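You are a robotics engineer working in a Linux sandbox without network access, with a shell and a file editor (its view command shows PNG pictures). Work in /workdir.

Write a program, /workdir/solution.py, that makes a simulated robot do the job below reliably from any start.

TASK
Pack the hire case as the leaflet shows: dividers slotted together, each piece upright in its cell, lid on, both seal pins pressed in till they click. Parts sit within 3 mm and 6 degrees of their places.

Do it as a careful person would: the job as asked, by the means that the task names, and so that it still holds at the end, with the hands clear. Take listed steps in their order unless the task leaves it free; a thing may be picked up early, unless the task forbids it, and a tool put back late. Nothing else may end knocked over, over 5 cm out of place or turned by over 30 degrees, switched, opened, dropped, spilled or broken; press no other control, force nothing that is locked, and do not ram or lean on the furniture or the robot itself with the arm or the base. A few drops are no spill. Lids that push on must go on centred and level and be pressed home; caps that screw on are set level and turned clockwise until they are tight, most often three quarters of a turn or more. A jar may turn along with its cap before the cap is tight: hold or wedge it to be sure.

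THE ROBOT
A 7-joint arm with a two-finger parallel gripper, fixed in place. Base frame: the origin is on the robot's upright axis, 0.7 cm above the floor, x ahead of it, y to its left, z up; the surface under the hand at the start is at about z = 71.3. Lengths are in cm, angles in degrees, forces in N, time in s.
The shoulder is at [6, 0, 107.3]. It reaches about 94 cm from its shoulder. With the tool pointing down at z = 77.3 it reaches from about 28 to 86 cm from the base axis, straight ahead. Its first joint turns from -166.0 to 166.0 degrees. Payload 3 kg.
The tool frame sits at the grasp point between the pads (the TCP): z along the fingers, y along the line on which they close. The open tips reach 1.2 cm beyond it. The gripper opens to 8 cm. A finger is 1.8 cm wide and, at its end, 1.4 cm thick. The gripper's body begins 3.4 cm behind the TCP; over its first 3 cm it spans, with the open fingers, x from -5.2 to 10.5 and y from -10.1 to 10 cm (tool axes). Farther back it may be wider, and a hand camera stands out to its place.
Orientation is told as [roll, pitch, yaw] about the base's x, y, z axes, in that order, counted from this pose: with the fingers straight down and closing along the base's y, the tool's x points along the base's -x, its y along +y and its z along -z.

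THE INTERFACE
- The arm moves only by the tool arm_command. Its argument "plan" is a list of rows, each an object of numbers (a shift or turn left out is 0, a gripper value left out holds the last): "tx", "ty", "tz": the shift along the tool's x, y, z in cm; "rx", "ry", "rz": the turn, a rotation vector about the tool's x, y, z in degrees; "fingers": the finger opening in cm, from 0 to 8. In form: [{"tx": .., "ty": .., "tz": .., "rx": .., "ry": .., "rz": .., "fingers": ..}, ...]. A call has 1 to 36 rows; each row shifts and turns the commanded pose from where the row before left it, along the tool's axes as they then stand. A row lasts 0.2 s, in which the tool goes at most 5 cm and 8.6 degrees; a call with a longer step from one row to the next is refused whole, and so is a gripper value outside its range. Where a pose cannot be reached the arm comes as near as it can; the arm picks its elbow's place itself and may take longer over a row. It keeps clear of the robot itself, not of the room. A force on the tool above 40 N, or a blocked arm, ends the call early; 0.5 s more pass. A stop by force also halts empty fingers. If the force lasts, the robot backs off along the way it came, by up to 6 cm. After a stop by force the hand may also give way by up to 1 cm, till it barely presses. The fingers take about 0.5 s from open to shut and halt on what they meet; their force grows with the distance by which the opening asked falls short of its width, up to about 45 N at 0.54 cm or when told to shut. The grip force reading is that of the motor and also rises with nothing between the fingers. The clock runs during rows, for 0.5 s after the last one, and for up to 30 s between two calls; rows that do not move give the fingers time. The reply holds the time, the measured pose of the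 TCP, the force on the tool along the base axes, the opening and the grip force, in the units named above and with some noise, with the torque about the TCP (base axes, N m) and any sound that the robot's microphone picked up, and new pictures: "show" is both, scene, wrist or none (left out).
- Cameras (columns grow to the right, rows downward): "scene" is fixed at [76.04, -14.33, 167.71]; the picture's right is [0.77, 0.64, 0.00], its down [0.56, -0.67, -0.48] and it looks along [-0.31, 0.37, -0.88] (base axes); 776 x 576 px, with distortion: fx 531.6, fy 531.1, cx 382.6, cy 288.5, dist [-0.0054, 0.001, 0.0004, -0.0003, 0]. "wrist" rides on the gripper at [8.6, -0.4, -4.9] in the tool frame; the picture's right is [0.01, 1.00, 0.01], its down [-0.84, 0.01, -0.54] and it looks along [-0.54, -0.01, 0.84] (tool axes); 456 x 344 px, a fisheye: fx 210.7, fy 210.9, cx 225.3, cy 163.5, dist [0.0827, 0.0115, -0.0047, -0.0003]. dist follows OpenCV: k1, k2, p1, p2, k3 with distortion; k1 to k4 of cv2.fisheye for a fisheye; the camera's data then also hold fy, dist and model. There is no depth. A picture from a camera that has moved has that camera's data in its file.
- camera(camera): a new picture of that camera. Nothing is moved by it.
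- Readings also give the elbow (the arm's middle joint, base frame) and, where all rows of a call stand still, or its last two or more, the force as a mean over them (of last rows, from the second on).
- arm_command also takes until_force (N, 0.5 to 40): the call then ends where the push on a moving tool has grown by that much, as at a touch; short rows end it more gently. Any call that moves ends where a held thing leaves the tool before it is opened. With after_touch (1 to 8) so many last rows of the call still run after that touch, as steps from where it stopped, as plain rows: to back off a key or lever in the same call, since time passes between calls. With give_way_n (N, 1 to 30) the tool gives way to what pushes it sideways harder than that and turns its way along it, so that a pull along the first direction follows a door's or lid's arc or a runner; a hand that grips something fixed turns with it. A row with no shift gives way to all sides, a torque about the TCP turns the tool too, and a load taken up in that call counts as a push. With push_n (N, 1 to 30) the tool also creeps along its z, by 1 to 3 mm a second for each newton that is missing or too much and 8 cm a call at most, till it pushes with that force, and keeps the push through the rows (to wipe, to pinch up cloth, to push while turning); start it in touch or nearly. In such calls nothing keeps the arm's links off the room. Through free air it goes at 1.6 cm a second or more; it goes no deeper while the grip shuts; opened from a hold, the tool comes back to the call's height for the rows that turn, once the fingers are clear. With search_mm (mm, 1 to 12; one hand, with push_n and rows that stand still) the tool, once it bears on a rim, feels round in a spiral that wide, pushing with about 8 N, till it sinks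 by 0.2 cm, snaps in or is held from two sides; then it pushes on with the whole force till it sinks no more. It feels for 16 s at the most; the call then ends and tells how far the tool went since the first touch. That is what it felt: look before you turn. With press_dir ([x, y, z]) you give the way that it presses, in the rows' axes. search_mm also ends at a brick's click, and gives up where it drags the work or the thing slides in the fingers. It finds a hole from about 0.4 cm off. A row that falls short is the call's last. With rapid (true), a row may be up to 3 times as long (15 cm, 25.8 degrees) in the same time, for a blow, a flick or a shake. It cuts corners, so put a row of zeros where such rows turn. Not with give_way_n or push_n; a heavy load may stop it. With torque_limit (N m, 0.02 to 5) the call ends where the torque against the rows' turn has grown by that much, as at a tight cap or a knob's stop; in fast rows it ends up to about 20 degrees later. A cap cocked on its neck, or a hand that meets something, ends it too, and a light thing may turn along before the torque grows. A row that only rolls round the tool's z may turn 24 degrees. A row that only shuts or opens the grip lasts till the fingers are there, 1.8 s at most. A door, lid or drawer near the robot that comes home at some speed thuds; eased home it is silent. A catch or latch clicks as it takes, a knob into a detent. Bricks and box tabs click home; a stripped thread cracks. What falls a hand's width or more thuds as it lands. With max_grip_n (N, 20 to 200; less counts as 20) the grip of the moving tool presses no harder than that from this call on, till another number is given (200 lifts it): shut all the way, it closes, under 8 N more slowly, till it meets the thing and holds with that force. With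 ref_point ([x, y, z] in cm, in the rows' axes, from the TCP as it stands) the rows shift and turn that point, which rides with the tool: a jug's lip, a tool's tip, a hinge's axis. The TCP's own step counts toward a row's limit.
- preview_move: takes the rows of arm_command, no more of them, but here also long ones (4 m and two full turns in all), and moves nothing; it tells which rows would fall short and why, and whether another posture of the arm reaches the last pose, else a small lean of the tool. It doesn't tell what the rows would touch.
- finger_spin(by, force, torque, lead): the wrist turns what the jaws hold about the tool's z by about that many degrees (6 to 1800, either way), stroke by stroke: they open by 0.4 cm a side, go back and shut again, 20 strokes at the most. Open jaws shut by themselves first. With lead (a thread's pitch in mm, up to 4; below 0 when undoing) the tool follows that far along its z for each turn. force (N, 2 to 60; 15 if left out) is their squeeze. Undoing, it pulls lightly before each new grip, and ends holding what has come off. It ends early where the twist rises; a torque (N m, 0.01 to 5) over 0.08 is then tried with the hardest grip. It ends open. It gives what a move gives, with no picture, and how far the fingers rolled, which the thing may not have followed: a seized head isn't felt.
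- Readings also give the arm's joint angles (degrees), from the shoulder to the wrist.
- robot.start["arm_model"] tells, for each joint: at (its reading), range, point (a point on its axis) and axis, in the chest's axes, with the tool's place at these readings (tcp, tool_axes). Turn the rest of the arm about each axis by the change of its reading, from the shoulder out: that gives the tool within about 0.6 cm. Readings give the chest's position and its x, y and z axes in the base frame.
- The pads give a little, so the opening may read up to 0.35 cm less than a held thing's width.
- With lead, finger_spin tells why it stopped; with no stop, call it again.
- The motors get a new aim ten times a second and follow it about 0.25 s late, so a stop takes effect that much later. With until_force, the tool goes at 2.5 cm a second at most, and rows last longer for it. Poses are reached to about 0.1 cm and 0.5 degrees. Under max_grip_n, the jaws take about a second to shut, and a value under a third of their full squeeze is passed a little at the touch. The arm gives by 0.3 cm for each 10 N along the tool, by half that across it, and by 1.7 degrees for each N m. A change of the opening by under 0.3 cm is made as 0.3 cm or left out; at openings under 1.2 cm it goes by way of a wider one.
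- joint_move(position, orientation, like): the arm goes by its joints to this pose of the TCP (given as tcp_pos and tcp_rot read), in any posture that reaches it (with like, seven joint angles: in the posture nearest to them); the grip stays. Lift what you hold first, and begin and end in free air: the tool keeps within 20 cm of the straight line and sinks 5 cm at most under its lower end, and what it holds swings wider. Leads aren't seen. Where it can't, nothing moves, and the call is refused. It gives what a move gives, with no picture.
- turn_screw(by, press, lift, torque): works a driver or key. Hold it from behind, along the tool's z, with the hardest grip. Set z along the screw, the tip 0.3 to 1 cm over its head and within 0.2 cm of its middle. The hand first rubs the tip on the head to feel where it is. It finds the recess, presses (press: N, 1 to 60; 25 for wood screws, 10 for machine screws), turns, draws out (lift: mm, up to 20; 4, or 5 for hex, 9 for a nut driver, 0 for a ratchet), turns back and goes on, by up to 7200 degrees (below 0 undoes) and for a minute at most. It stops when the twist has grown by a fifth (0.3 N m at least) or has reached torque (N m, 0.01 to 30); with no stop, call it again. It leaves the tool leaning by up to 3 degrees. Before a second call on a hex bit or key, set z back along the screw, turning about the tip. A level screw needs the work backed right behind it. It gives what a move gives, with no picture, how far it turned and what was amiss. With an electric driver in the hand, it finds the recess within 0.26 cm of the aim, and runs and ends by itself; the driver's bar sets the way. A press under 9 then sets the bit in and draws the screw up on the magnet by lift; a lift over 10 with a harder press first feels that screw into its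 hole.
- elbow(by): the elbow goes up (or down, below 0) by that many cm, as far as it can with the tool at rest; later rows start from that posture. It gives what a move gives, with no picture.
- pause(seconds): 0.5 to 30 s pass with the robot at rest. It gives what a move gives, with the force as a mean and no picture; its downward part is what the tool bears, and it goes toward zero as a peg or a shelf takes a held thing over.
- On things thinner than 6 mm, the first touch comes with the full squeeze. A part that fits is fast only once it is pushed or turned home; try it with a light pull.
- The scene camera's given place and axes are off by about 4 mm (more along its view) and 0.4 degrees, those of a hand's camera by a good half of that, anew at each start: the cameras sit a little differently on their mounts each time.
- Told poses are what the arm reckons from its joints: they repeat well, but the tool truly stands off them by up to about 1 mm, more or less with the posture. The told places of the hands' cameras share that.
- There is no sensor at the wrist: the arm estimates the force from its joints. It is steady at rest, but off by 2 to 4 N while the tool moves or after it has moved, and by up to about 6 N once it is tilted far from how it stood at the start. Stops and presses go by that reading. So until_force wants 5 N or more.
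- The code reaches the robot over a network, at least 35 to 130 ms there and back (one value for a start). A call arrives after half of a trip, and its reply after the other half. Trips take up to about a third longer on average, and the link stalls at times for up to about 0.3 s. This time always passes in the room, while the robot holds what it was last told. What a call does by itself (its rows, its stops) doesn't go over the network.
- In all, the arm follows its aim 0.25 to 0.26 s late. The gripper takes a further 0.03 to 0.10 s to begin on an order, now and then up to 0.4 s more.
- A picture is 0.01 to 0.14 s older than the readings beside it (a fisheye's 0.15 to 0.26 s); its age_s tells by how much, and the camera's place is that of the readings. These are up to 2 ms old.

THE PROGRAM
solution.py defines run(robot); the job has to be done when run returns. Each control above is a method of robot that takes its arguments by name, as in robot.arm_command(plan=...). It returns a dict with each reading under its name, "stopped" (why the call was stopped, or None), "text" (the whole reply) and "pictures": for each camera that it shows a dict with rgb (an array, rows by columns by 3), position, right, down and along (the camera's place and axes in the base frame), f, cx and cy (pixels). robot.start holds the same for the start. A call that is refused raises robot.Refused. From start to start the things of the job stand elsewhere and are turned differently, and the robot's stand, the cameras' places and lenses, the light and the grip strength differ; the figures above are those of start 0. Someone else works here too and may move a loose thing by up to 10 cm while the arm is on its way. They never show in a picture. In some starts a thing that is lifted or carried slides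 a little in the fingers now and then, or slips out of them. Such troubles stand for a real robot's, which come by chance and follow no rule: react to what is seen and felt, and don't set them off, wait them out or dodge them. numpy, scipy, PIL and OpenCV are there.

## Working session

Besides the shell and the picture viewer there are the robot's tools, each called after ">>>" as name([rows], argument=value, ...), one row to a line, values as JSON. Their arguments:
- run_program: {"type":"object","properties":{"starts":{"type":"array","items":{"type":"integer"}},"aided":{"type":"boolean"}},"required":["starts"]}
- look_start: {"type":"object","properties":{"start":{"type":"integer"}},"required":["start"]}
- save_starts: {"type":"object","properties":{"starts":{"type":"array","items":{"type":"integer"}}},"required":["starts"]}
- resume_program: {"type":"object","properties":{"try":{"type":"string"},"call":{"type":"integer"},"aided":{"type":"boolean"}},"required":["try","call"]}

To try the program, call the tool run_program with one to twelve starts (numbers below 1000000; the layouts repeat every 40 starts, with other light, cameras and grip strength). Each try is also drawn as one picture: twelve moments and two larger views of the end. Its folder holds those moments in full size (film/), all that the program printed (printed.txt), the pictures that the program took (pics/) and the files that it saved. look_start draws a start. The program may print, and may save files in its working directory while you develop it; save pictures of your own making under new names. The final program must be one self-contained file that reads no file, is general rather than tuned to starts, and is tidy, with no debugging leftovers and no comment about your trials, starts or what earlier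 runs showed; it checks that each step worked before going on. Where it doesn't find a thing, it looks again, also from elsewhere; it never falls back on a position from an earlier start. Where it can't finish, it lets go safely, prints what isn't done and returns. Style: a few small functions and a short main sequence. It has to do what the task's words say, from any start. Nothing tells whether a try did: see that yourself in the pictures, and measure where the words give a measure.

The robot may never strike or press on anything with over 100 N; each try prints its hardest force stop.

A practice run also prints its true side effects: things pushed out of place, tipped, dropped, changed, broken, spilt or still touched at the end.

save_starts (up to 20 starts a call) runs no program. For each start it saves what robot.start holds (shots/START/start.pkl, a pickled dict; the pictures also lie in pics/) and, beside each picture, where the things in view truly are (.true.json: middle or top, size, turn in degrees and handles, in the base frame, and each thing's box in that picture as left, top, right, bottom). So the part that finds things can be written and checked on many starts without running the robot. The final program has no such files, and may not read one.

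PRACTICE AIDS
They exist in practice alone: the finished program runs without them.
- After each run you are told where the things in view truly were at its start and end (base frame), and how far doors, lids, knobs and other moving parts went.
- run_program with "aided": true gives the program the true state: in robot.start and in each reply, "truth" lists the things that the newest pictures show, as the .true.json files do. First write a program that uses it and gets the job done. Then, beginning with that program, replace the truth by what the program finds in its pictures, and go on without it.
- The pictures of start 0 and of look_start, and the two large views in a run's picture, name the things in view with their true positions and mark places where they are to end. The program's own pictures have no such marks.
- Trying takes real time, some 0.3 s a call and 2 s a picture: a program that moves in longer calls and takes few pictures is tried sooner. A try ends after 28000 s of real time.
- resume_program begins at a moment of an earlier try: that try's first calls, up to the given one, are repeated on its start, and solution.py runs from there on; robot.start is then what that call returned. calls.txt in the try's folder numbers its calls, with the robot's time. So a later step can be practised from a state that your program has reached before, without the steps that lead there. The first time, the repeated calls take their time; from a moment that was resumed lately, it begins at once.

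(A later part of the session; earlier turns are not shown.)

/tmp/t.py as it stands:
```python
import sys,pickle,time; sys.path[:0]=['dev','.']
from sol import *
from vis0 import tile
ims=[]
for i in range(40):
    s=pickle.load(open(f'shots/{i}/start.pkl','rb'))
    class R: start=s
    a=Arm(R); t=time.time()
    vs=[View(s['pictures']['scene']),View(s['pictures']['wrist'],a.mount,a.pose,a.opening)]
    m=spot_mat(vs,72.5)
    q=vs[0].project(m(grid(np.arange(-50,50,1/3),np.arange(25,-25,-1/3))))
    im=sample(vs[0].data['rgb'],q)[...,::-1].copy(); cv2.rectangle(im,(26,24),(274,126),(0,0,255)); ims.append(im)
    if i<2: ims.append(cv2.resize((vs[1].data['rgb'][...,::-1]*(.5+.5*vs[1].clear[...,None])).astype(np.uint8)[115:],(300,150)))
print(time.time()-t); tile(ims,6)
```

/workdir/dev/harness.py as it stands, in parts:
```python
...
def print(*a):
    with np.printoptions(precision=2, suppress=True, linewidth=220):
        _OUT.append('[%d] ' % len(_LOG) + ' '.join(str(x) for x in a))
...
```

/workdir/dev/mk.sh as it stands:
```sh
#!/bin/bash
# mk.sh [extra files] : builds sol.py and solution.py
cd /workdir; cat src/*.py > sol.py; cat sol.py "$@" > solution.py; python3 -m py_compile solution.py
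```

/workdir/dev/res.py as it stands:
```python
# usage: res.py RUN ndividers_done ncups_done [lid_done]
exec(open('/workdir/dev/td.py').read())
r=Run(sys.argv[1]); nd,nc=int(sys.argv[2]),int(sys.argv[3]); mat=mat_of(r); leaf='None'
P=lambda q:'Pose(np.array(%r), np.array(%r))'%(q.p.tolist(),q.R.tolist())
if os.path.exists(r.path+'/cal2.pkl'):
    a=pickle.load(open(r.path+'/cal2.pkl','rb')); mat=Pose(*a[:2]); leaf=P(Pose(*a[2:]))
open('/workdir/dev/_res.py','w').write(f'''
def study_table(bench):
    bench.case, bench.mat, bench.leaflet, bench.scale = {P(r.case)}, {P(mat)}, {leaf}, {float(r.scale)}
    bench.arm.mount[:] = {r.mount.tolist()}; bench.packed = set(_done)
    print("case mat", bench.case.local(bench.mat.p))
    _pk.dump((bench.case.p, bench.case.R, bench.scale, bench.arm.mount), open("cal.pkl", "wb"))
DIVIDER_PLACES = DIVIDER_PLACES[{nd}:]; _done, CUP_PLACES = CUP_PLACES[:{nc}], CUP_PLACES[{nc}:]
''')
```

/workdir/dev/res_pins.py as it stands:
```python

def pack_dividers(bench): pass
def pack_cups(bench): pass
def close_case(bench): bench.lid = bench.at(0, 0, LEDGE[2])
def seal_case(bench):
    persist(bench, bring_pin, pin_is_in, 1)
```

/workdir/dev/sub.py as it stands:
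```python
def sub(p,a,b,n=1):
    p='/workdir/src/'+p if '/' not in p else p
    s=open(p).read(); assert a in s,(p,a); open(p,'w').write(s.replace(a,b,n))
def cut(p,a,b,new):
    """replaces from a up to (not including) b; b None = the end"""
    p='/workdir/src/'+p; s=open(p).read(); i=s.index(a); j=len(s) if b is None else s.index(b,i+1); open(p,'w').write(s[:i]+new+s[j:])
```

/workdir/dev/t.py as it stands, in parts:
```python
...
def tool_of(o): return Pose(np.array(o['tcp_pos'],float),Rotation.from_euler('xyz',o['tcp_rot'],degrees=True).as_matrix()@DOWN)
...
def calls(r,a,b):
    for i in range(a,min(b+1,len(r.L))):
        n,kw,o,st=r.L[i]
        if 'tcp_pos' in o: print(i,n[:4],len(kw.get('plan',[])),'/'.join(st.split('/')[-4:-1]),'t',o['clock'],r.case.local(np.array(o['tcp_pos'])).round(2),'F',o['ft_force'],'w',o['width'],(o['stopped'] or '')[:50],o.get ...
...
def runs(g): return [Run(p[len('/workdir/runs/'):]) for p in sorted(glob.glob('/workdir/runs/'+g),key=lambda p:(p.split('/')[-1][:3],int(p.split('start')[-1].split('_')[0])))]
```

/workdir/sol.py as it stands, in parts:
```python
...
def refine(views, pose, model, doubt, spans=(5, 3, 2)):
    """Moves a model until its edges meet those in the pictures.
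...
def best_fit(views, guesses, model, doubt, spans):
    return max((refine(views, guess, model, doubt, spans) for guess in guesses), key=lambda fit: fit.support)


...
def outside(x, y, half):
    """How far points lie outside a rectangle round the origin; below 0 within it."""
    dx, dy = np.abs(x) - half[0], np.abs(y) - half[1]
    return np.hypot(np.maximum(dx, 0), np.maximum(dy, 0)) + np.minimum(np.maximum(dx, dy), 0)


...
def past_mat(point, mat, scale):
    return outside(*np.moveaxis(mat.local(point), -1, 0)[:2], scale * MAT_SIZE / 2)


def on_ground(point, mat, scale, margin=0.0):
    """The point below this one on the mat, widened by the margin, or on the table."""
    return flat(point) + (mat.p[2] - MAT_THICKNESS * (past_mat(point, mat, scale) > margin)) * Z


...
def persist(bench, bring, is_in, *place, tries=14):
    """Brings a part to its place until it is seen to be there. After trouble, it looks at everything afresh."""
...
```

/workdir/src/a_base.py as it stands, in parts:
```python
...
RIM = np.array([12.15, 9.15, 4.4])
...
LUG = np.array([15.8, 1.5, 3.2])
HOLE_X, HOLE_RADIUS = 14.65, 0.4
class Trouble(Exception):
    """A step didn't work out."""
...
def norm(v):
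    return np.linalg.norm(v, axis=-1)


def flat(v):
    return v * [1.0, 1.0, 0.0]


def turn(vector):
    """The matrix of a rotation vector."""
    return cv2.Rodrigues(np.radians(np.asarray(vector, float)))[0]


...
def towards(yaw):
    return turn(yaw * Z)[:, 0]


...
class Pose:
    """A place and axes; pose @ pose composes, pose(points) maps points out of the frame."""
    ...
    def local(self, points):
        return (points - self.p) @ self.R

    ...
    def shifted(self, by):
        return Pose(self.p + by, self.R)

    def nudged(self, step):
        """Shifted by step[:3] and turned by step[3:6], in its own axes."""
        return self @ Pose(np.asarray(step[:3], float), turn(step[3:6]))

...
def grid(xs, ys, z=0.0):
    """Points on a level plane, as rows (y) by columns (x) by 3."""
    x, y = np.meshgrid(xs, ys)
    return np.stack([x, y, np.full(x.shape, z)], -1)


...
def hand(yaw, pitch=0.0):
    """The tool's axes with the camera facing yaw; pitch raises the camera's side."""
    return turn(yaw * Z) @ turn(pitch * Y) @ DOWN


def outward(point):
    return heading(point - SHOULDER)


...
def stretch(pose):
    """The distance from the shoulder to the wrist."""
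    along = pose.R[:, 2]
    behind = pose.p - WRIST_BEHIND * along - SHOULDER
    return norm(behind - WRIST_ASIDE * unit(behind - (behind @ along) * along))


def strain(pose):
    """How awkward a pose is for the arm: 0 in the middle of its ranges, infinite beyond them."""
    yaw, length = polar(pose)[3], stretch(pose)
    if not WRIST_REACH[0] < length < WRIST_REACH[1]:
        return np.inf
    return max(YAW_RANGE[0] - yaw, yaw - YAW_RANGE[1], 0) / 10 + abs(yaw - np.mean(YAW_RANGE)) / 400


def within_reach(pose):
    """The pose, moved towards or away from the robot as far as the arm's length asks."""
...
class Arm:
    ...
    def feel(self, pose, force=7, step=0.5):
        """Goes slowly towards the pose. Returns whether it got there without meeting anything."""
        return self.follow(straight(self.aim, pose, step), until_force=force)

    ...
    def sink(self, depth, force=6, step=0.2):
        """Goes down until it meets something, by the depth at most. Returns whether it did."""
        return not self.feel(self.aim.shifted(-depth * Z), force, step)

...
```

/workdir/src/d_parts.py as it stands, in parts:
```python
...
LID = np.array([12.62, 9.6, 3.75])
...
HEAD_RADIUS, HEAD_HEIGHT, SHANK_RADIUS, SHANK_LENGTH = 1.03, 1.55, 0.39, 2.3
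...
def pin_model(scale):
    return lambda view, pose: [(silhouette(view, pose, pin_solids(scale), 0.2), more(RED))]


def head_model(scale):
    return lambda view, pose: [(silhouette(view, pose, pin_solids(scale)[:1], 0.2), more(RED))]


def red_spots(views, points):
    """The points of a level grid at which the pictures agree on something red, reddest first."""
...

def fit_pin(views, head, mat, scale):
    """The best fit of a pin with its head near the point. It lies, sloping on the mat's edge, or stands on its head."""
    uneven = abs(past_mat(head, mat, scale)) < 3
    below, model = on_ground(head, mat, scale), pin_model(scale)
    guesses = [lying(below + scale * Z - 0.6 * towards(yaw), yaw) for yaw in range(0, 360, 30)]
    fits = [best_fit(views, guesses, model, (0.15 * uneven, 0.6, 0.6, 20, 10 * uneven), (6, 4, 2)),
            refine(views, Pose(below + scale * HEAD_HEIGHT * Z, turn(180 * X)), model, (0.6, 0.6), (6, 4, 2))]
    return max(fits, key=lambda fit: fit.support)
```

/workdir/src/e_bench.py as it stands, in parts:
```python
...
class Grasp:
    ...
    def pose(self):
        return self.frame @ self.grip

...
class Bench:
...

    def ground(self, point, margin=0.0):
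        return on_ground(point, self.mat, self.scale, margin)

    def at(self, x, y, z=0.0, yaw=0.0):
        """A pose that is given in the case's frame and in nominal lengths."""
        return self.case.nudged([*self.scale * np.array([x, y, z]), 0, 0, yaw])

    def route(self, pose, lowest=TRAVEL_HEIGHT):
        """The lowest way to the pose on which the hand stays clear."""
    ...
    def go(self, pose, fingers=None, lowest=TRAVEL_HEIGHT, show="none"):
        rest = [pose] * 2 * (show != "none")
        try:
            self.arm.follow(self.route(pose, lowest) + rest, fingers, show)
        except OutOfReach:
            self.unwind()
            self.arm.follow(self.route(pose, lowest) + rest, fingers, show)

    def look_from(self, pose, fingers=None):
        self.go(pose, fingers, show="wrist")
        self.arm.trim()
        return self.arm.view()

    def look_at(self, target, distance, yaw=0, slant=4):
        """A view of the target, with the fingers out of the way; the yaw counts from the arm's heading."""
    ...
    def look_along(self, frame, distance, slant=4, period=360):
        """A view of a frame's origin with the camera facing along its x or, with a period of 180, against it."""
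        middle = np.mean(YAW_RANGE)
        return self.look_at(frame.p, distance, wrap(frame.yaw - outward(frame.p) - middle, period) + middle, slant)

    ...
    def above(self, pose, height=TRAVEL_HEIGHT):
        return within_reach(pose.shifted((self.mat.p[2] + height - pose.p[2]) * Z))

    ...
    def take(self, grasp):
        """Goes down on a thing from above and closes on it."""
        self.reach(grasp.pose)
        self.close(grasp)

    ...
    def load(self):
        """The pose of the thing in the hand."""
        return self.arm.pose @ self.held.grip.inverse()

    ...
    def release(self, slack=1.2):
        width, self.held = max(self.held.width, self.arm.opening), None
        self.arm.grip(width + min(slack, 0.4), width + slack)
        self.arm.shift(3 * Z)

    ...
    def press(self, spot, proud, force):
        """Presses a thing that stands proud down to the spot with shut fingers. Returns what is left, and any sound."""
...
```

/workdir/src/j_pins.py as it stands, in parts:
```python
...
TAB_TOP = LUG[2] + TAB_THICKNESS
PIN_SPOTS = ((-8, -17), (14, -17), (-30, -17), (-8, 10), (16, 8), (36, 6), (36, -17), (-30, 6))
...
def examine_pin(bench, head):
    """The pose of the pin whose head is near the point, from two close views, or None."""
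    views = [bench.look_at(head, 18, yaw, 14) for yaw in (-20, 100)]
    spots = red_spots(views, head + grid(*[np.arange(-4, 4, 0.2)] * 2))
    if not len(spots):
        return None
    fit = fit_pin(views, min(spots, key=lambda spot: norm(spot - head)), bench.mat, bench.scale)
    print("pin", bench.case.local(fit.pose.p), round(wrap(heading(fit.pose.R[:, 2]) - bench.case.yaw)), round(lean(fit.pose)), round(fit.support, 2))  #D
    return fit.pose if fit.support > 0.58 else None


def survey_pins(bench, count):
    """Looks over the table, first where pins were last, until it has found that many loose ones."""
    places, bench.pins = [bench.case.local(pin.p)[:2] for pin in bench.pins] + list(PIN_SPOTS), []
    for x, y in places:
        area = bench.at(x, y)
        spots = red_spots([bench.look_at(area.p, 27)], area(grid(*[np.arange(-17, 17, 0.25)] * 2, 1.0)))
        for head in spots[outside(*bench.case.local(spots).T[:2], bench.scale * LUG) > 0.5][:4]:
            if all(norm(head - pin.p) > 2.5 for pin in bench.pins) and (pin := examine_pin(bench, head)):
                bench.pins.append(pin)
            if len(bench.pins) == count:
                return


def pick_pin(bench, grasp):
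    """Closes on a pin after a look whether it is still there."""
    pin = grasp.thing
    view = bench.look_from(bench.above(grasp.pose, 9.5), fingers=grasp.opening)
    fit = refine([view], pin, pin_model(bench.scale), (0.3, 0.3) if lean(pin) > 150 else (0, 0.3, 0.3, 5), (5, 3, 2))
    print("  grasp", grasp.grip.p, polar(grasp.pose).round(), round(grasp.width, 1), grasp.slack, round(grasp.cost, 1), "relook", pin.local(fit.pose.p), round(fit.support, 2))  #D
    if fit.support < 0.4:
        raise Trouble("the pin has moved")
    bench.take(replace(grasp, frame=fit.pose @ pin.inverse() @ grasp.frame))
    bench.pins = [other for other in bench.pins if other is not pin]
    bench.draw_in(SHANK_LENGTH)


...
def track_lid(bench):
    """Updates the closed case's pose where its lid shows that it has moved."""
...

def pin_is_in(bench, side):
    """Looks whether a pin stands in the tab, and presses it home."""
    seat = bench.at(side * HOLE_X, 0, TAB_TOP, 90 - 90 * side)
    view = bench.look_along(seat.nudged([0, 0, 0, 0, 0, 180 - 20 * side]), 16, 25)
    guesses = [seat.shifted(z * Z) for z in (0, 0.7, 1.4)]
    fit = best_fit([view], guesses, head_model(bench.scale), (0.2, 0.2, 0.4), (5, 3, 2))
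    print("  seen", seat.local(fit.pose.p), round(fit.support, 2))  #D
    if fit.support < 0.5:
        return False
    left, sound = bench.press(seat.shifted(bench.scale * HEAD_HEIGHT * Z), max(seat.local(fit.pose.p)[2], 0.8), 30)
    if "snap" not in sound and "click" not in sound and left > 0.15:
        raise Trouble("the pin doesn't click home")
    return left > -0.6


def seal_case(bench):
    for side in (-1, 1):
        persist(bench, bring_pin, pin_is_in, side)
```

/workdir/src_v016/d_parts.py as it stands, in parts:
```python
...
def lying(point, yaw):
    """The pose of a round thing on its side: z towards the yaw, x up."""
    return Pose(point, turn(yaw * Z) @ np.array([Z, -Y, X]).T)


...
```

View /tmp/a.png

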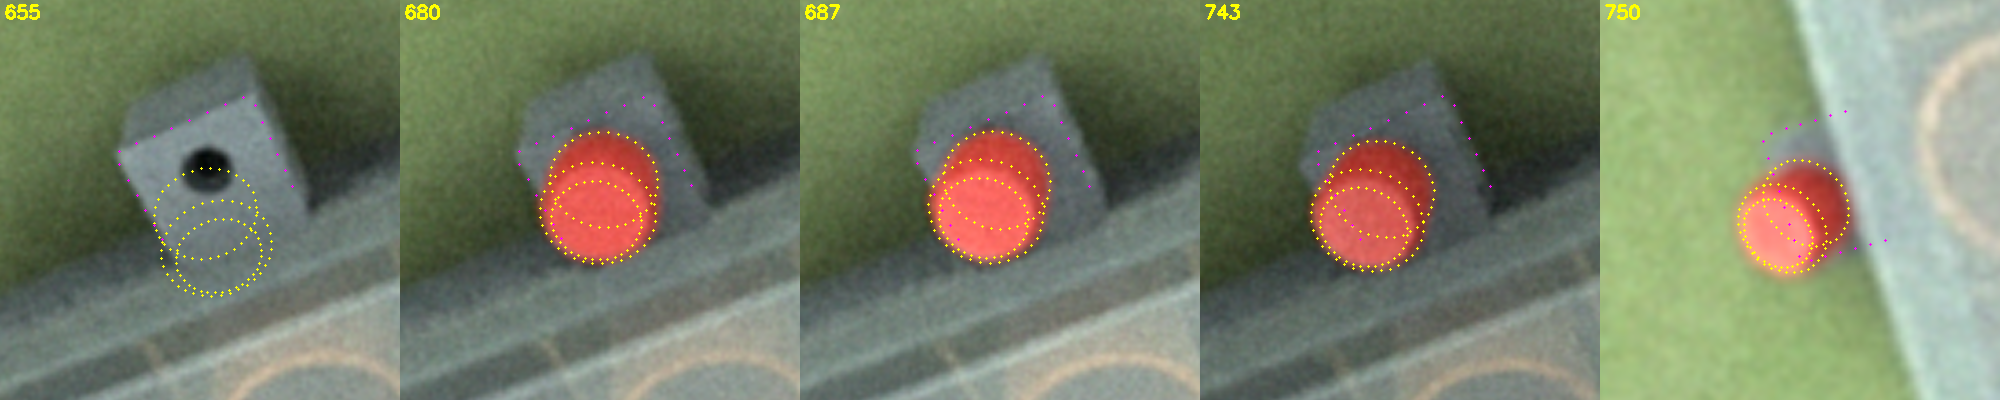

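```bash
cd /workdir && cat > /tmp/e.py <<'E'
exec(open('/workdir/dev/sub.py').read())
cut('j_pins.py','def pin_is_in','def seal_case','''def straighten_pin(bench, pin, seat):
    """Takes a cocked pin by its head, eases it and brings the head over the hole."""
    grip = min((Pose(HEAD_HEIGHT * 0.8 * Z, hand(yaw)) for yaw in (0, 180)), key=lambda grip: strain(pin @ grip))
    grasp = Grasp(pin, grip, 2 * bench.scale * HEAD_RADIUS, 2.0)
    bench.go(grasp.pose.shifted(5 * Z), fingers=grasp.opening)
    bench.take(grasp)
    bench.arm.feel(bench.arm.aim.shifted(flat(seat.p - pin.p) + 0.3 * Z), 12, 0.15)
    bench.arm.sink(1.0, 12, 0.15)
    print("  straightened", seat.local(bench.load().p), bench.arm.reply.get("heard"))  #D
    bench.release(grasp.slack)


def pin_is_in(bench, side):
    """Looks whether a pin stands in the tab, and presses it home."""
    for jammed in (False, True, True):
        seat = bench.at(side * HOLE_X, 0, TAB_TOP, 90 - 90 * side)
        views = [bench.look_along(seat.nudged([0, 0, 0, 0, 0, 180 - aside * side]), 16, 25)
                 for aside in (20, -50)[:1 + jammed]]
        guesses = [seat.shifted(z * Z) for z in (0, 0.7, 1.4)]
        fit = best_fit(views, guesses, head_model(bench.scale), (0.2, 0.2, 0.4), (5, 3, 2))
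        print("  seen", seat.local(fit.pose.p), round(fit.support, 2))  #D
        if fit.support < 0.5:
            return False
        if jammed:
            straighten_pin(bench, fit.pose, seat)
        left, sound = bench.press(seat.shifted(bench.scale * HEAD_HEIGHT * Z), max(seat.local(fit.pose.p)[2], 0.8), 30)
        if "snap" in sound or "click" in sound or left < 0.15:
            return left > -0.6
        track_lid(bench)
    raise Trouble("the pin doesn't click home")


''')
# pins on the lid
cut('d_parts.py','def fit_pin',None,'''def fit_pin(views, below, uneven, scale):
    """The best fit of a pin with its head over the point. It lies, sloping on uneven ground, or stands on its head."""
    model = pin_model(scale)
    guesses = [lying(below + scale * Z - 0.6 * towards(yaw), yaw) for yaw in range(0, 360, 30)]
    fits = [best_fit(views, guesses, model, (0.15 * uneven, 0.6, 0.6, 20, 10 * uneven), (6, 4, 2)),
            refine(views, Pose(below + scale * HEAD_HEIGHT * Z, turn(180 * X)), model, (0.6, 0.6), (6, 4, 2))]
    return max(fits, key=lambda fit: fit.support)
''')
sub('j_pins.py','''    fit = fit_pin(views, min(spots, key=lambda spot: norm(spot - head)), bench.mat, bench.scale)
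''','''    head = min(spots, key=lambda spot: norm(spot - head))
    fit = fit_pin(views, bench.ground(head), abs(past_mat(head, bench.mat, bench.scale)) < 3, bench.scale)
''')
sub('e_bench.py','''    def ground(self, point, margin=0.0):
        return on_ground(point, self.mat, self.scale, margin)
''','''    def ground(self, point, margin=0.0):
        """The point below this one on the lid or the mat, both widened by the margin, or on the table."""
        if self.lid:
            (x, y, z), size = self.lid.local(point), self.scale * LID
            if outside(x, y, size) < margin and z > size[2] - 0.5:
                return self.lid([x, y, size[2]])
        return on_ground(point, self.mat, self.scale, margin)
''')
cut('j_pins.py','def survey_pins','def pick_pin','''def pin_hints(bench):
    """Red spots on the table, first where pins were last, and on top of the lid."""
    around = grid(*[np.arange(-17, 17, 0.25)] * 2)
    for spot in [pin.p for pin in bench.pins] + [bench.at(x, y, 1).p for x, y in PIN_SPOTS]:
        spots = red_spots([bench.look_at(spot, 26)], spot + around)
        x, y, z = bench.case.local(spots).T
        yield from spots[(outside(x, y, bench.scale * LUG) > 0.5) | (z > RIM[2])][:4]
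    if bench.lid:
        top = bench.lid([0, 0, bench.scale * LID[2] + 1])
        spots = red_spots([bench.look_at(top, 26)], top + around)
        yield from spots[outside(*bench.lid.local(spots).T[:2], bench.scale * LID) < 0][:4]


def survey_pins(bench, count):
    """Looks round until it has found that many loose pins."""
    pins = []
    for head in pin_hints(bench):
        if all(norm(head - pin.p) > 2.5 for pin in pins) and (pin := examine_pin(bench, head)):
            pins.append(pin)
        if len(pins) == count:
            break
    bench.pins = pins


''')
sub('j_pins.py','bench.look_from(bench.above(grasp.pose, 9.5), fingers=grasp.opening)','bench.look_from(within_reach(grasp.pose.shifted(8 * Z)), fingers=grasp.opening)')
E
python3 /tmp/e.py && grep -n "\.ground(" src/*.py | cut -c1-170; python3 dev/res.py 042_start102 5 12; cat > dev/res_pin2.py <<'E'

def seal_case(bench):
    track_lid(bench); print(pin_is_in(bench, 1))
E
dev/mk.sh dev/_res.py dev/res_pins.py dev/res_pin2.py dev/harness.py
```

```text
src/e_bench.py:193:            free = gaps(grasp.pose, grasp.opening, cloud, max(self.ground(tip, 1.3)[2] for tip in tips))
src/g_dividers.py:82:        low, high = (frame.local(bench.ground(frame([side * x, y, 0]), 1.1))[2] for y in (-1.3, span + 1.3))
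src/g_dividers.py:96:        grip = Pose(y * Y + max(0.6, bench.ground(spot)[2] - spot[2] + TIP + 0.3) * Z, hand(yaw))
src/h_cups.py:14:    kind, scale, middle = hint.kind, bench.scale, bench.ground(hint.pose([0, 0, 3 * (lean(hint.pose) > 45)]))
src/j_pins.py:53:    fit = fit_pin(views, bench.ground(head), abs(past_mat(head, bench.mat, bench.scale)) < 3, bench.scale)
```

>>> resume_program(try="042_start102", call=694, aided=true)

```text
start 102: the program ran to its end; ended at 1851 s after 29 calls; force stops 0; side effects: none; picture: runs/043_start102/film.png
truly, at the start (base frame, cm): long divider middle [30.4, 50.3, 74.5], turned 132.0 degrees; long divider middle [32.3, 52.0, 74.5], turned 132.0 degrees; short divider middle [24.7, 45.1, 74.5], turned 132.0 degrees; short divider middle [26.6, 46.9, 74.5], turned 132.0 degrees; short divider middle [28.5, 48.6, 74.5], turned -47.0 degrees; shot glass middle [43.0, 22.9, 75.5], turned -49.0 degrees; shot glass middle [53.7, 8.2, 75.2], turned -155.0 degrees; shot glass middle [91.0, 13.1, 75.5], turned 50.0 degrees; shot glass middle [64.9, 8.2, 75.5], turned 101.0 degrees; votive glass middle [66.9, -1.6, 75.4], turned 104.0 degrees; votive glass middle [54.1, 19.6, 75.4], turned -8.0 degrees; votive glass middle [93.3, 20.3, 75.1], turned -91.0 degrees; votive glass middle [74.1, 3.4, 75.4], turned 61.0 degrees; sauce pot middle [77.6, 14.9, 75.3], turned 113.0 degrees; sauce pot middle [84.8, 29.1, 74.8], turned -16.0 degrees; sauce pot middle [82.8, 17.6, 75.3], turned 17.0 degrees
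truly, at the end (base frame, cm): long divider middle [57.0, 33.8, 74.9], turned 133.0 degrees; long divider middle [61.2, 37.8, 74.9], turned 133.0 degrees; short divider middle [59.1, 35.8, 74.9], turned 44.0 degrees; short divider middle [55.1, 40.0, 74.9], turned 43.0 degrees; short divider middle [63.2, 31.5, 74.9], turned -137.0 degrees; shot glass middle [52.8, 33.9, 75.9], turned -30.0 degrees; shot glass middle [61.4, 41.9, 75.9], turned -126.0 degrees; shot glass middle [65.4, 37.6, 75.9], turned 92.0 degrees; shot glass middle [56.8, 29.6, 75.9], turned 129.0 degrees; votive glass middle [53.0, 42.1, 75.8], turned 148.0 degrees; votive glass middle [61.1, 33.7, 75.8], turned 20.0 degrees; votive glass middle [65.2, 29.4, 75.8], turned -91.0 degrees; votive glass middle [57.0, 38.0, 75.8], turned 104.0 degrees; sauce pot middle [69.5, 33.5, 75.7], turned 148.0 degrees; sauce pot middle [60.9, 25.3, 75.7], turned 43.0 degrees; sauce pot middle [48.7, 38.1, 75.7], turned 73.0 degrees
cpu 1 calls 30 pics 9
```

```bash
cd /workdir && cat runs/043_start102/out.txt | cut -c1-150; python3 dev/res.py 042_start110 5 12; cat > dev/res_pin2.py <<'E'

def seal_case(bench):
    for side in (-1, 1):
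        persist(bench, bring_pin, pin_is_in, side)
E
dev/mk.sh dev/_res.py dev/res_pins.py dev/res_pin2.py dev/harness.py
```

```text
[1] case mat [-2.77 -4.32  0.  ]
[3]   lid at [ 0.33 -0.33 -0.08] 0.87 0.67
[4]   seen [0.36 0.13 1.06] 0.76
[8]   pressed [ 0.01  0.01 -0.8 ] None
[11]   lid at [-0.04  0.01 -0.09] 0.07 0.71
[13]   seen [0.23 0.22 0.78] 0.81
[19]   straightened [0.02 0.07 0.89] None
[25]   pressed [ 0.07  0.05 -0.06] snap
[26] True
[26] The case is packed and sealed.
cpu 1 calls 30 pics 9
```

>>> resume_program(try="042_start110", call=502, aided=true)

```text
start 110: the program ran to its end; ended at 1749 s after 148 calls; force stops 0; side effects: none; picture: runs/044_start110/film.png
truly, at the start (base frame, cm): long divider middle [21.8, 56.2, 73.7], turned 131.0 degrees; long divider middle [23.8, 57.9, 73.7], turned 131.0 degrees; short divider middle [15.9, 51.1, 73.7], turned 131.0 degrees; short divider middle [17.9, 52.8, 73.7], turned 131.0 degrees; short divider middle [19.8, 54.5, 73.7], turned 131.0 degrees; shot glass middle [71.7, 33.1, 74.7], turned 140.0 degrees; shot glass middle [85.5, 16.6, 74.5], turned -98.0 degrees; shot glass middle [59.3, 5.6, 74.7], turned -133.0 degrees; shot glass middle [48.2, 17.6, 74.7], turned 20.0 degrees; votive glass middle [53.7, 2.2, 74.4], turned 9.0 degrees; votive glass middle [82.5, 25.8, 74.4], turned -28.0 degrees; votive glass middle [75.4, 14.0, 74.6], turned -155.0 degrees; votive glass middle [69.4, 20.0, 74.6], turned 157.0 degrees; sauce pot middle [65.6, 25.4, 74.5], turned 115.0 degrees; sauce pot middle [68.8, 9.8, 74.5], turned 153.0 degrees; sauce pot middle [58.0, 17.5, 74.5], turned 161.0 degrees
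truly, at the end (base frame, cm): long divider middle [52.9, 43.0, 74.1], turned 131.0 degrees; long divider middle [48.4, 39.1, 74.1], turned 131.0 degrees; short divider middle [50.6, 41.1, 74.1], turned 41.0 degrees; short divider middle [46.7, 45.6, 74.1], turned 41.0 degrees; short divider middle [54.6, 36.6, 74.1], turned 42.0 degrees; shot glass middle [53.3, 47.2, 75.1], turned 152.0 degrees; shot glass middle [48.2, 34.7, 75.1], turned -26.0 degrees; shot glass middle [57.2, 42.8, 75.1], turned -87.0 degrees; shot glass middle [44.2, 39.4, 75.1], turned 31.0 degrees; votive glass middle [44.6, 47.6, 75.0], turned 52.0 degrees; votive glass middle [56.5, 34.2, 75.0], turned -91.0 degrees; votive glass middle [52.6, 38.8, 75.0], turned -128.0 degrees; votive glass middle [48.7, 43.3, 75.0], turned 169.0 degrees; sauce pot middle [40.1, 43.8, 74.9], turned 139.0 degrees; sauce pot middle [61.2, 38.3, 74.9], turned 180.0 degrees; sauce pot middle [52.1, 30.3, 74.9], turned 16.0 degrees
cpu 17 calls 149 pics 63
```

```bash
cd /workdir && cat runs/044_start110/out.txt | cut -c1-130
```

```text
[1] case mat [-2.77 -4.39  0.  ]
[3]   lid at [-0.01 -0.06 -0.09] 0.15 0.88
[6] pin [ 11.1  -19.06   1.1 ] 28 89 1.0
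[11] pin [-8.91  8.32  1.55] -41 180 0.19
[13] pin [-10.67   5.63   1.55] -41 180 0.24
[15] pin [-8.54 10.62  0.96] 118 97 0.26
[22] pin [-9.88  7.43  7.95] -61 90 0.98
[24]   grasp [ 0.51 -0.   -0.36] [28. 42. 73. 40.  0. -0.] 3.9 1.6 3.5 relook [ 0.    0.03 -0.01] 1.0
[29]   aside [ 29.21 -15.38   1.  ] [10. 53. 73. 92. -0.  1.]
[34]   down [ 0.14 -0.01 -0.01] [-0.06 -0.17 -0.14] 3.78
[40] pin [ 29.01 -15.26   1.  ] 60 90 0.98
[42]   grasp [0.6 0.  1.1] [10. 54. 73.  1. -1. 50.] 2.1 3.0 0 relook [ 0.   -0.04 -0.03] 0.98
[51]   down [0.12 0.01 0.76] [-0.15 -0.1  -0.02] 1.95
[55]   down [-0.14  0.08 -0.04] [-0.08  0.1  -0.18] 1.95
[58]   seen [0.15 0.12 0.99] 1.0
[62]   pressed [-0.   -0.03 -0.06] snap
[65]   lid at [-0.02 -0.06 -0.11] 0.16 0.83
[71] pin [-9.34  8.88  1.  ] -63 90 0.19
[73] pin [-8.77 10.6   1.04] 108 78 0.18
[80] pin [-9.88  7.46  7.95] -61 90 0.98
[82]   grasp [ 0.5 -0.   0.6] [50. 68. 80. 20.  0. -0.] 2.1 1.6 2.0 relook [ 0.    0.02 -0.1 ] 1.0
[87]   aside [ 29.21 -15.38   1.  ] [ 10.  53.  73. -29.   0.  -0.]
[92]   down [-0.14 -0.02  0.1 ] [0.04 0.1  0.2 ] 1.95
[98] pin [ 29.08 -15.44   1.  ] -150 90 0.98
[100]   grasp [0.6 0.  1.1] [ 10.  52.  73. 151. -24. -44.] 2.1 3.0 0 relook [ 0.   -0.05 -0.06] 1.0
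[101] TROUBLE a pose is out of reach
[103]   seen [-0.23  0.21  0.87] 0.13
[105]   lid at [-0.04 -0.06 -0.11] 0.22 0.8
[108] pin [ 29.08 -15.43   1.  ] -150 90 0.99
[110]   grasp [ 0.5 -0.   0.6] [ 10.  53.  73. 151.   0.  -0.] 2.1 1.6 2.0 relook [ 0.   -0.07  0.04] 1.0
[115]   aside [ 33.21 -15.38   1.  ] [ 6. 56. 73. 35. -0.  0.]
[120]   down [ 0.02 -0.    0.03] [-0.06 -0.1   0.  ] 1.95
[126] pin [ 33.21 -15.39   1.  ] 90 90 0.96
[128]   grasp [0.6 0.  1.1] [  7.  56.  73.  34. -28.  41.] 2.1 3.0 0 relook [ 0.   -0.07 -0.02] 1.0
[137]   down [ 0.   -0.07 -0.16] [-0.15 -0.    0.18] 1.95
[140]   seen [ 0.06 -0.14  1.07] 1.0
[144]   pressed [ 0.04 -0.04 -0.04] snap
[145] The case is packed and sealed.
cpu 17 calls 149 pics 63
```

```bash
cd /workdir && cat > /tmp/q.py <<'E'
exec(open('/workdir/dev/td.py').read())
for g,ids in (('044_start110',range(97,102)),('042_start102',range(632,637)),('042_start110',range(490,497))):
    r=list(runs(g))[0]
    for i in ids:
        n,kw,o,st=r.L[i]
        print(i,n[:4],st[-40:],o.get('joint angles'),[l[40:] for l in o['text'].split('\n') if 'out of reach' in l])
print(r.L[0][2]['arm_model']['range'])
r=list(runs('042_start108'))[0]
calls(r,90,104)
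E
python3 /tmp/q.py | cut -c1-200; awk -F'[][]' '$2>=60 && $2<=215' runs/042_start108/out.txt | grep -v "cups\|pin \|\] lid" | cut -c1-200
```

```text
97 arm_ pin/look_at/look_from/go/follow/_command [40.8, 21.0, -25.0, 134.5, -11.8, 26.2, -82.0] []
98 prev ist/bring_pin/take_pin/choose/can_follow None []
99 arm_ in/pick_pin/look_from/go/follow/_command [78.8, 58.0, -55.8, 148.0, 1.9, -32.7, -112.8] []
100 arm_ in/take/reach/lower/feel/follow/_command [77.7, 57.5, -54.3, 147.9, 4.2, -33.2, -115.2] ['rm can: row 2 (row 2: joint 6 at its end (1 is at the shoulder); short by 0.7 cm and 1.0 degrees)']
101 arm_ l_case/persist/let_go/go/follow/_command [83.7, 48.7, -62.7, 151.7, 1.3, -28.0, -119.3] []
632 arm_ pin/look_at/look_from/go/follow/_command [57.4, 41.2, -48.0, 116.7, 26.6, 36.7, -109.3] []
633 prev ist/bring_pin/take_pin/choose/can_follow None []
634 arm_ in/pick_pin/look_from/go/follow/_command [52.6, 50.4, -41.2, 133.5, 12.2, -31.8, -141.1] []
635 arm_ in/take/reach/lower/feel/follow/_command [56.7, 59.4, -47.1, 131.7, 2.4, -33.0, -124.8] ['rm can: row 7 (row 7: joint 6 at its end (1 is at the shoulder); short by 0.6 cm and 0.0 degrees)']
636 arm_ l_case/persist/let_go/go/follow/_command [62.2, 46.3, -55.0, 137.3, -2.7, -27.0, -128.7] []
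490 arm_ pin/look_at/look_from/go/follow/_command [34.5, 20.5, -18.9, 133.7, -16.6, 27.0, -78.6] []
491 prev ist/bring_pin/take_pin/choose/can_follow None []
492 arm_ in/pick_pin/look_from/go/follow/_command [53.4, 29.3, -38.3, 132.6, -134.8, 20.6, -4.5] []
493 arm_ in/take/reach/lower/feel/follow/_command [49.2, 38.4, -31.9, 128.7, -138.8, 24.6, 4.6] []
494 arm_ in/take/reach/lower/feel/follow/_command [47.8, 41.3, -29.9, 127.4, -139.4, 26.1, 6.5] []
495 arm_ ck_pin/take/close/close_on/grip/_command [47.6, 41.3, -29.7, 127.3, -140.1, 26.1, 6.7] []
496 arm_ g_pin/take_pin/lift/feel/follow/_command [50.3, 37.0, -33.2, 129.4, -139.2, 23.9, 4.1] []
[[-164.0, 164.0], [-99.0, 99.0], [-164.0, 164.0], [6.0, 174.0], [-164.0, 164.0], [-33.0, 179.0], [-209.0, 119.0]]
90 arm_ 21 look_from/go/follow t 264.6 [-30.25  -6.96  14.39] F [0.5, 2.6, -2.0] w 8.0   P
91 arm_ 6 look_from/go/follow t 266.3 [-30.29 -14.96  14.43] F [0.1, 3.4, 0.8] w 8.0   P
92 arm_ 6 look_from/go/follow t 268.1 [-30.31 -21.96  14.42] F [0.0, 1.2, -0.8] w 8.0   P
94 arm_ 22 look_from/go/follow t 275.3 [-33.92 -21.81  13.93] F [0.8, -0.4, -0.8] w 8.0   P
95 arm_ 6 look_from/go/follow t 277.1 [-33.93 -16.48  13.89] F [-0.9, 0.2, -0.3] w 8.0   P
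96 arm_ 9 pinch_divider/go/follow t 279.4 [-28.69 -14.25   8.75] F [-0.9, -0.3, 0.6] w 1.01   
97 arm_ 8 lower/feel/follow t 281.6 [-28.66 -14.28   5.23] F [-0.3, -1.2, 0.3] w 1.01   
98 arm_ 7 lower/feel/follow t 283.5 [-28.69 -14.33   3.22] F [-1.2, -0.2, -0.8] w 1.01   
99 arm_ 6 close/close_on/grip t 285.4 [-28.68 -14.33   3.24] F [-0.9, 0.0, -1.0] w 0.36 stopped in row 4: the force on the tool passed its  
100 arm_ 4 let_go/release/grip t 286.7 [-28.69 -14.33   3.25] F [-0.9, 0.1, -1.0] w 1.04   
101 arm_ 5 release/shift/follow t 288.3 [-28.69 -14.33   6.24] F [-1.4, 0.3, -3.6] w 1.04   
102 arm_ 4 let_go/go/follow t 289.6 [-28.68 -14.4   14.99] F [-1.4, 1.9, -2.3] w 1.04   
103 arm_ 11 look_from/go/follow t 292.8 [-4.4  -0.17 14.6 ] F [-1.4, 0.8, -0.5] w 8.0   P
104 arm_ 8 look_from/go/follow t 295.0 [ 1.09 -0.26 15.55] F [-0.3, 3.2, -0.3] w 8.0   P
[64]   stray score 0.15
[64] store [-28.6    2.46  -0.15] [(23.4, -30.4, -11.8, 0.0), (17.4, -30.3, -17.0, 0.0), (17.4, -28.8, -14.3, 0.0), (17.4, -30.3, -19.6, 0.0)] 4
[67] divider 23.4 grasp [-8.78  0.    3.23] 1.6 relook [ 0.03 -0.02  0.  ] 0.96
[82]   down [ 0.   -0.03 -0.02] [ 0.2 -0.1  0.1] 0.29
[86]   seen [-0.07  0.01  0.01] [0.   0.04 0.06] 0.97
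[93]   stray score 0.15
[93] store [-28.7    2.55  -0.17] [(17.4, -30.4, -16.9, 0.0), (17.4, -28.9, -14.2, 0.0), (17.4, -30.4, -19.5, 0.0)] 3
[96] divider 17.4 grasp [0.   0.   3.23] 1.0 relook [ 0.04 -0.05  0.  ] 1.0
[100] TROUBLE stopped in row 4: the force on the tool passed its limit at 40 N (the readings are from after the stop); the commanded pose is now the measured one
[105]   seen [-0.02  0.22  1.04] [-0.    0.66 -0.01] 0.2
[124]   stray score 0.15
[124] store [-28.71   2.58  -0.15] [(17.4, -30.4, -16.9, 0.0), (17.4, -30.4, -19.5, 0.0), (17.4, -28.9, -14.3, 0.0)] 3
[127] divider 17.4 grasp [0.   0.   3.23] 1.0 relook [ 0.   -0.03  0.  ] 1.0
[134] TROUBLE stopped in row 5: the held thing left the tool; the commanded pose is now the measured one
[139]   seen [-0.07  0.1   1.04] [ 0.01 -3.84 -0.5 ] 0.21
[158]   stray score 0.31
[162]   fallen 17.4 [-30.1  -19.02   1.11] 46 True
[162]   stray score 0.16
[162] store [-28.7    2.54  -0.17] [(17.4, -28.9, -14.3, 0.0), (17.4, -30.4, -16.9, 0.0), (17.4, -30.1, -19.0, 1.1)] 1
[165] divider 17.4 grasp [-4.    0.    3.83] 1.6 relook [0.29 0.35 0.  ] 0.89
[165] TROUBLE the divider has moved
[168]   seen [ 0.   -0.12  1.01] [0.02 0.66 0.68] 0.2
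[187]   stray score 0.55
[191]   fallen 17.4 [-30.29 -19.02   1.  ] 34 True
[191]   stray score 0.16
[191] store [-28.74   2.55  -0.19] [(17.4, -28.9, -14.3, 0.0), (17.4, -30.1, -16.6, 0.0), (17.4, -30.3, -19.0, 1.0)] 1
[194] divider 17.4 grasp [-1.6   0.    3.83] 1.0 relook [ 0.07 -0.06  0.  ] 1.0
[209]   down [ 0.07 -0.05 -0.01] [-0.1   0.1  -0.09] 0.23
[213]   seen [ 0.04  0.02 -0.01] [ 0.   -0.11 -0.12] 1.0
```

```bash
cd /workdir && cat > /tmp/q.py <<'E'
exec(open('/workdir/dev/td.py').read())
import collections
def flex(pose):
    x,y,z=pose.R[:,2]@turn(outward(pose.p)*Z)@turn((105-1.1*stretch(pose))*Y)
    return -np.degrees(np.arcsin(z))
D=collections.defaultdict(list)
for r in runs('04[12]_*'):
    for n,kw,o,st in r.L:
        if 'tcp_pos' in o:
            k=[w for w in ('measure_case','examine_pin','pick_pin','seat','pin_is_in','examine_cup','pick_cup','bring_cup','divider','lid') if w in st]
            D[k[0] if k else ''].append((flex(tool_of(o)),o['joint angles'][5],o['joint angles'][4]))
for k,v in D.items():
    v=np.array(v); print(k,len(v),np.percentile(v[:,0],[0,2,10,50]).round(),'j6<0:',(v[:,1]<0).sum(),'flex there',np.percentile(v[v[:,1]<0,0],[0,50,100]).round() if (v[:,1]<0).any() else '')
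E
python3 /tmp/q.py; cat > /tmp/q.py <<'E'
exec(open('/workdir/dev/td.py').read())
for g,a,b in (('042_start112',95,99),('042_start106',369,372),('042_start107',196,200)):
    r=list(runs(g))[0]; calls(r,a,b); print([l[:170] for l in open(r.path+'/out.txt') if l[0]=='[' and a-6<=int(l[1:l.index(']')])<=b])
E
python3 /tmp/q.py | cut -c1-420; grep -n "seen\|down" runs/042_start110/out.txt | sed -n 11,48p | cut -c1-70
```

```text
 2622 [-23.  14.  28.  49.] j6<0: 7 flex there [-17.  -0.  12.]
measure_case 240 [18. 22. 30. 41.] j6<0: 0 flex there 
examine_pin 678 [ 5.  9. 18. 39.] j6<0: 0 flex there 
divider 3568 [ 7. 25. 30. 46.] j6<0: 0 flex there 
pick_cup 1486 [-1.  5. 19. 42.] j6<0: 8 flex there [ 6. 12. 14.]
bring_cup 2264 [-35.  16.  26.  41.] j6<0: 10 flex there [-3. -0. 14.]
examine_cup 49 [10. 16. 22. 30.] j6<0: 0 flex there 
lid 546 [28. 30. 36. 49.] j6<0: 0 flex there 
seat 208 [21. 26. 29. 39.] j6<0: 0 flex there 
pick_pin 436 [-26. -20.  -2.  29.] j6<0: 45 flex there [-15.  10.  18.]
pin_is_in 335 [29. 30. 33. 44.] j6<0: 0 flex there 
95 arm_ 6 look_from/go/follow t 284.6 [-36.03 -11.63  14.47] F [0.6, 0.5, 0.1] w 7.97   P
96 arm_ 9 pinch_divider/go/follow t 287.0 [-32.52  -9.36   8.85] F [0.0, 0.7, -0.1] w 1.6   
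97 arm_ 8 lower/feel/follow t 289.1 [-32.49  -9.42   5.33] F [0.3, 0.6, 1.3] w 1.6   
98 arm_ 7 lower/feel/follow t 290.4 [-32.44  -9.3    5.07] F [1.1, -0.3, -0.7] w 1.6 stopped in row 4: the force on the tool changed by  
99 arm_ 4 let_go/go/follow t 291.9 [-32.42  -9.41  14.95] F [2.1, 0.9, -2.5] w 1.6   
['[93] store [-29.18   2.63  -0.15] [(23.4, -30.9, -9.4, 0.0), (17.4, -29.5, -14.3, 0.0), (17.4, -30.9, -19.9, 0.0), (17.4, -32.6, -17.1, 0.0)] 4\n', '[96] divider 23.4 grasp [-1.54  0.    3.31] 1.6 relook [-0.01  0.02  0.  ] 0.93\n', "[99] TROUBLE something is in the hand's way\n"]
369 arm_ 18 look_from/go/follow t 871.8 [24.81 -5.73 12.99] F [0.4, 0.5, 1.7] w 7.35   P
370 arm_ 11 lower/feel/follow t 874.5 [24.81 -5.75  7.58] F [0.9, 1.7, -0.1] w 7.35   
371 arm_ 7 lower/feel/follow t 876.0 [24.93 -5.77  6.96] F [-0.1, 0.5, 2.2] w 7.35 stopped in row 5: the force on the tool changed by  
372 arm_ 4 let_go/go/follow t 877.5 [24.8  -5.82 14.97] F [-0.1, 0.7, -0.1] w 7.35   
['[365]   down [-0.06 -0.02  0.  ] [-0.2   0.   -0.16] 4.64\n', '[368]   seen [-0.04 -0.05] 0.8 0.96\n', '[370] sauce pot [24.78 -5.61  0.  ] 0 grasp [57. 52.  0. -0.] 2.6 relook [-0.05 -0.05] 0.96\n', "[372] TROUBLE something is in the hand's way\n"]
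196 arm_ 16 look_from/go/follow t 548.8 [ 16.87 -16.92  12.94] F [0.4, 1.0, 1.5] w 7.11   P
197 arm_ 12 lower/feel/follow t 551.9 [ 16.86 -16.81   7.3 ] F [0.6, -0.8, 2.5] w 7.11   
198 arm_ 7 lower/feel/follow t 553.9 [ 16.89 -16.98   5.29] F [0.3, 0.8, 0.2] w 7.11   
199 arm_ 12 close/close_on/grip t 557.3 [ 16.85 -16.95   5.3 ] F [1.9, 0.1, -0.6] w 1.67   
200 arm_ 4 let_go/release/grip t 559.1 [ 16.85 -16.95   5.3 ] F [1.8, 0.2, -0.5] w 7.17   
["[195] cups [('vo', 5.3, -18.9, 0, 0.77), ('vo', 23.1, -11.4, 0, 0.75), ('vo', 16.6, -16.9, 0, 0.72), ('vo', 37.6, 1.5, 0, 0.71), ('sa', 32.1, 1.0, 0, 0.82), ('sa', 35.9, ", '[197] votive glass [ 16.58 -16.9    0.  ] 0 grasp [43. 46.  0. -0.] 2.6 relook [ 0.02 -0.05] 0.93\n', '[200] TROUBLE the fingers missed\n']
40:[202]   down [ 0.05  0.03 -0.18] [-0.07  0.07  0.2 ] 4.45
41:[205]   seen [ 0.07 -0.12] 0.95 0.95
43:[216]   down [ 0.   -0.02  0.01] [-0.29  0.08  0.12] 4.51
44:[219]   seen [0.05 0.06] 0.92 0.93
46:[230]   down [-0.  0.  0.] [-0.16  0.32 -0.33] 4.45
47:[233]   seen [-0.06  0.05] 0.97 0.95
50:[247]   down [ 0.    0.04 -0.11] [-0.14 -0.02  0.11] 4.54
51:[250]   seen [-0.03 -0.07] 0.97 0.93
53:[261]   down [0.04 0.05 0.01] [-0.1   0.03 -0.03] 4.26
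54:[264]   seen [0.1  0.08] 0.76 0.74
56:[275]   down [ 0.02 -0.05 -0.01] [-0.14  0.   -0.11] 4.48
57:[278]   seen [-0.03  0.07] 0.76 0.73
59:[289]   down [ 0.05 -0.01  0.01] [-0.08 -0.29 -0.28] 4.48
60:[292]   seen [ 0.27 -0.01] 0.84 0.8
61:[300]   down [-0.03 -0.05  0.01] [ 0.2 -0.  -0.1] 4.54
62:[303]   seen [-0.05  0.07] 0.88 0.77
65:[317]   down [ 0.11  0.02 -0.04] [ 0.03 -0.1  -0.13] 4.22
66:[320]   seen [0.13 0.01] 0.84 0.8
69:[332]   seen [-0.07 -0.1 ] 0.3 0.34
77:[364]   down [ 0.01 -0.07 -0.03] [ 0.07 -0.21 -0.08] 4.51
78:[367]   seen [-0.03  0.09] 0.91 0.96
80:[378]   down [ 0.07 -0.04 -0.03] [ 0.05  0.09 -0.11] 4.51
81:[381]   seen [0.03 0.13] 0.97 0.96
83:[392]   down [-0.04  0.09 -0.02] [0.14 0.04 0.13] 4.51
84:[395]   seen [-0.01 -0.06] 0.87 0.96
87:[408]   down [-0.01  0.01 -0.06] [ 0.    0.03 -0.16] 4.13
90:[426]   down [ 0.04  0.03 -0.01] [-0.05 -0.09 -0.09] 4.26
91:[429]   seen [-0.11  0.1 ] 0.99 0.97
92:[437]   down [ 0.04  0.05 -0.01] [0.   0.   0.09] 4.26
93:[440]   seen [-0.03  0.05] 1.0 0.97
95:[458]   down [ 0.02 -0.08 -0.12] [ 0.    0.23 -0.21] 1.34
103:[485]   down [-0.04  0.04  0.04] [ 0.09 -0.09  0.08] 1.98
107:[503]   seen [-0.11 -0.19  1.71] 0.09
114:[531]   down [ 0.17 -0.04 -0.02] [-0.16 -0.14  0.  ] 3.78
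117:[548]   down [ 0.04 -0.02  0.15] [-0.15  0.1   0.02] 1.95
118:[551]   seen [ 0.21 -0.02  1.46] 1.0
123:[570] TROUBLE no loose pin is to be seen
124:[572]   seen [-0.2   0.07  1.04] 0.13
```

```bash
cd /workdir && cat > /tmp/q.py <<'E'
exec(open('/workdir/dev/td.py').read())
for r in runs('04[12]_*'):
    T=[l[2]['truth'] for l in r.L if len(l[2].get('truth') or [])>=16][-1]; s=r.scale
    P=np.array([t['centre'] for t in T]); q=r.case.local(P)[:,:2]; q0=q-q[:5].mean(0); N=np.round(q0/(3*s))*3*s
    f=lambda x:(q-(N*(1+x[3])@turn(x[2]*Z)[:2,:2].T+x[:2]))
    x=least_squares(lambda x:f(x).ravel(),np.zeros(4)).x; e=f(x*[1,1,1,0])
    print(r.path[14:],'fit',x.round(3),'max',norm(e).max().round(2),'div mean',e[:5].mean(0).round(2),'max vs div',norm(e-e[:5].mean(0)).max().round(2),'size',round(T[0]['size'][0]/23.4/s,3))
E
python3 /tmp/q.py
```

```text
041_start83 fit [ 0.215  0.083  0.329 -0.002] max 0.11 div mean [ 0.03 -0.05] max vs div 0.15 size 0.998
041_start85 fit [ 0.093 -0.001 -0.087  0.005] max 0.16 div mean [0.04 0.04] max vs div 0.21 size 1.003
041_start86 fit [ 0.264  0.081  0.625 -0.001] max 0.15 div mean [-0.01  0.  ] max vs div 0.17 size 1.0
041_start88 fit [ 0.232  0.038 -0.097  0.003] max 0.17 div mean [0.01 0.03] max vs div 0.2 size 1.004
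041_start89 fit [ 0.296 -0.177 -0.483  0.002] max 0.15 div mean [-0.02  0.02] max vs div 0.15 size 1.002
041_start91 fit [ 0.076 -0.233  0.628  0.003] max 0.15 div mean [-0.03  0.02] max vs div 0.19 size 1.001
041_start93 fit [0.344 0.027 0.564 0.006] max 0.15 div mean [-0.02  0.02] max vs div 0.17 size 1.002
041_start95 fit [ 0.068 -0.183  0.736 -0.001] max 0.1 div mean [ 0.02 -0.01] max vs div 0.11 size 1.003
041_start96 fit [ 0.213 -0.296  0.144  0.003] max 0.14 div mean [0.   0.02] max vs div 0.15 size 0.999
041_start97 fit [0.138 0.008 0.11  0.002] max 0.14 div mean [-0.03  0.04] max vs div 0.19 size 1.002
041_start98 fit [ 0.325 -0.237 -0.048  0.002] max 0.15 div mean [-0.07  0.03] max vs div 0.19 size 1.002
041_start134 fit [ 0.293  0.035  0.795 -0.   ] max 0.17 div mean [0.03 0.02] max vs div 0.19 size 1.0
042_start100 fit [ 0.227 -0.035  0.309  0.001] max 0.12 div mean [ 0.   -0.01] max vs div 0.12 size 1.001
042_start101 fit [ 0.133  0.064 -0.016 -0.   ] max 0.15 div mean [0.02 0.  ] max vs div 0.17 size 1.003
042_start102 fit [ 0.267 -0.14   0.94  -0.001] max 0.14 div mean [0.02 0.03] max vs div 0.14 size 1.001
042_start103 fit [ 0.645 -0.288 -1.139 -0.002] max 0.12 div mean [0.02 0.  ] max vs div 0.14 size 1.003
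042_start104 fit [0.031 0.012 0.118 0.003] max 0.14 div mean [-0.01  0.01] max vs div 0.15 size 1.004
042_start105 fit [0.224 0.009 0.128 0.002] max 0.13 div mean [-0.02  0.02] max vs div 0.15 size 1.002
042_start106 fit [ 0.047 -0.176  0.213 -0.002] max 0.14 div mean [ 0.04 -0.01] max vs div 0.18 size 1.001
042_start107 fit [0.289 0.029 0.185 0.002] max 0.1 div mean [0.06 0.04] max vs div 0.16 size 1.003
042_start108 fit [ 0.183  0.034 -0.441 -0.   ] max 0.09 div mean [-0.01  0.01] max vs div 0.09 size 1.002
042_start109 fit [ 0.484 -0.313 -0.165  0.002] max 0.17 div mean [0.   0.03] max vs div 0.2 size 1.002
042_start110 fit [-0.043 -0.04   0.116  0.002] max 0.2 div mean [-0.05  0.02] max vs div 0.24 size 1.005
042_start112 fit [ 0.144 -0.052  0.261 -0.013] max 1.21 div mean [-0.1  -0.07] max vs div 1.28 size 1.001
```

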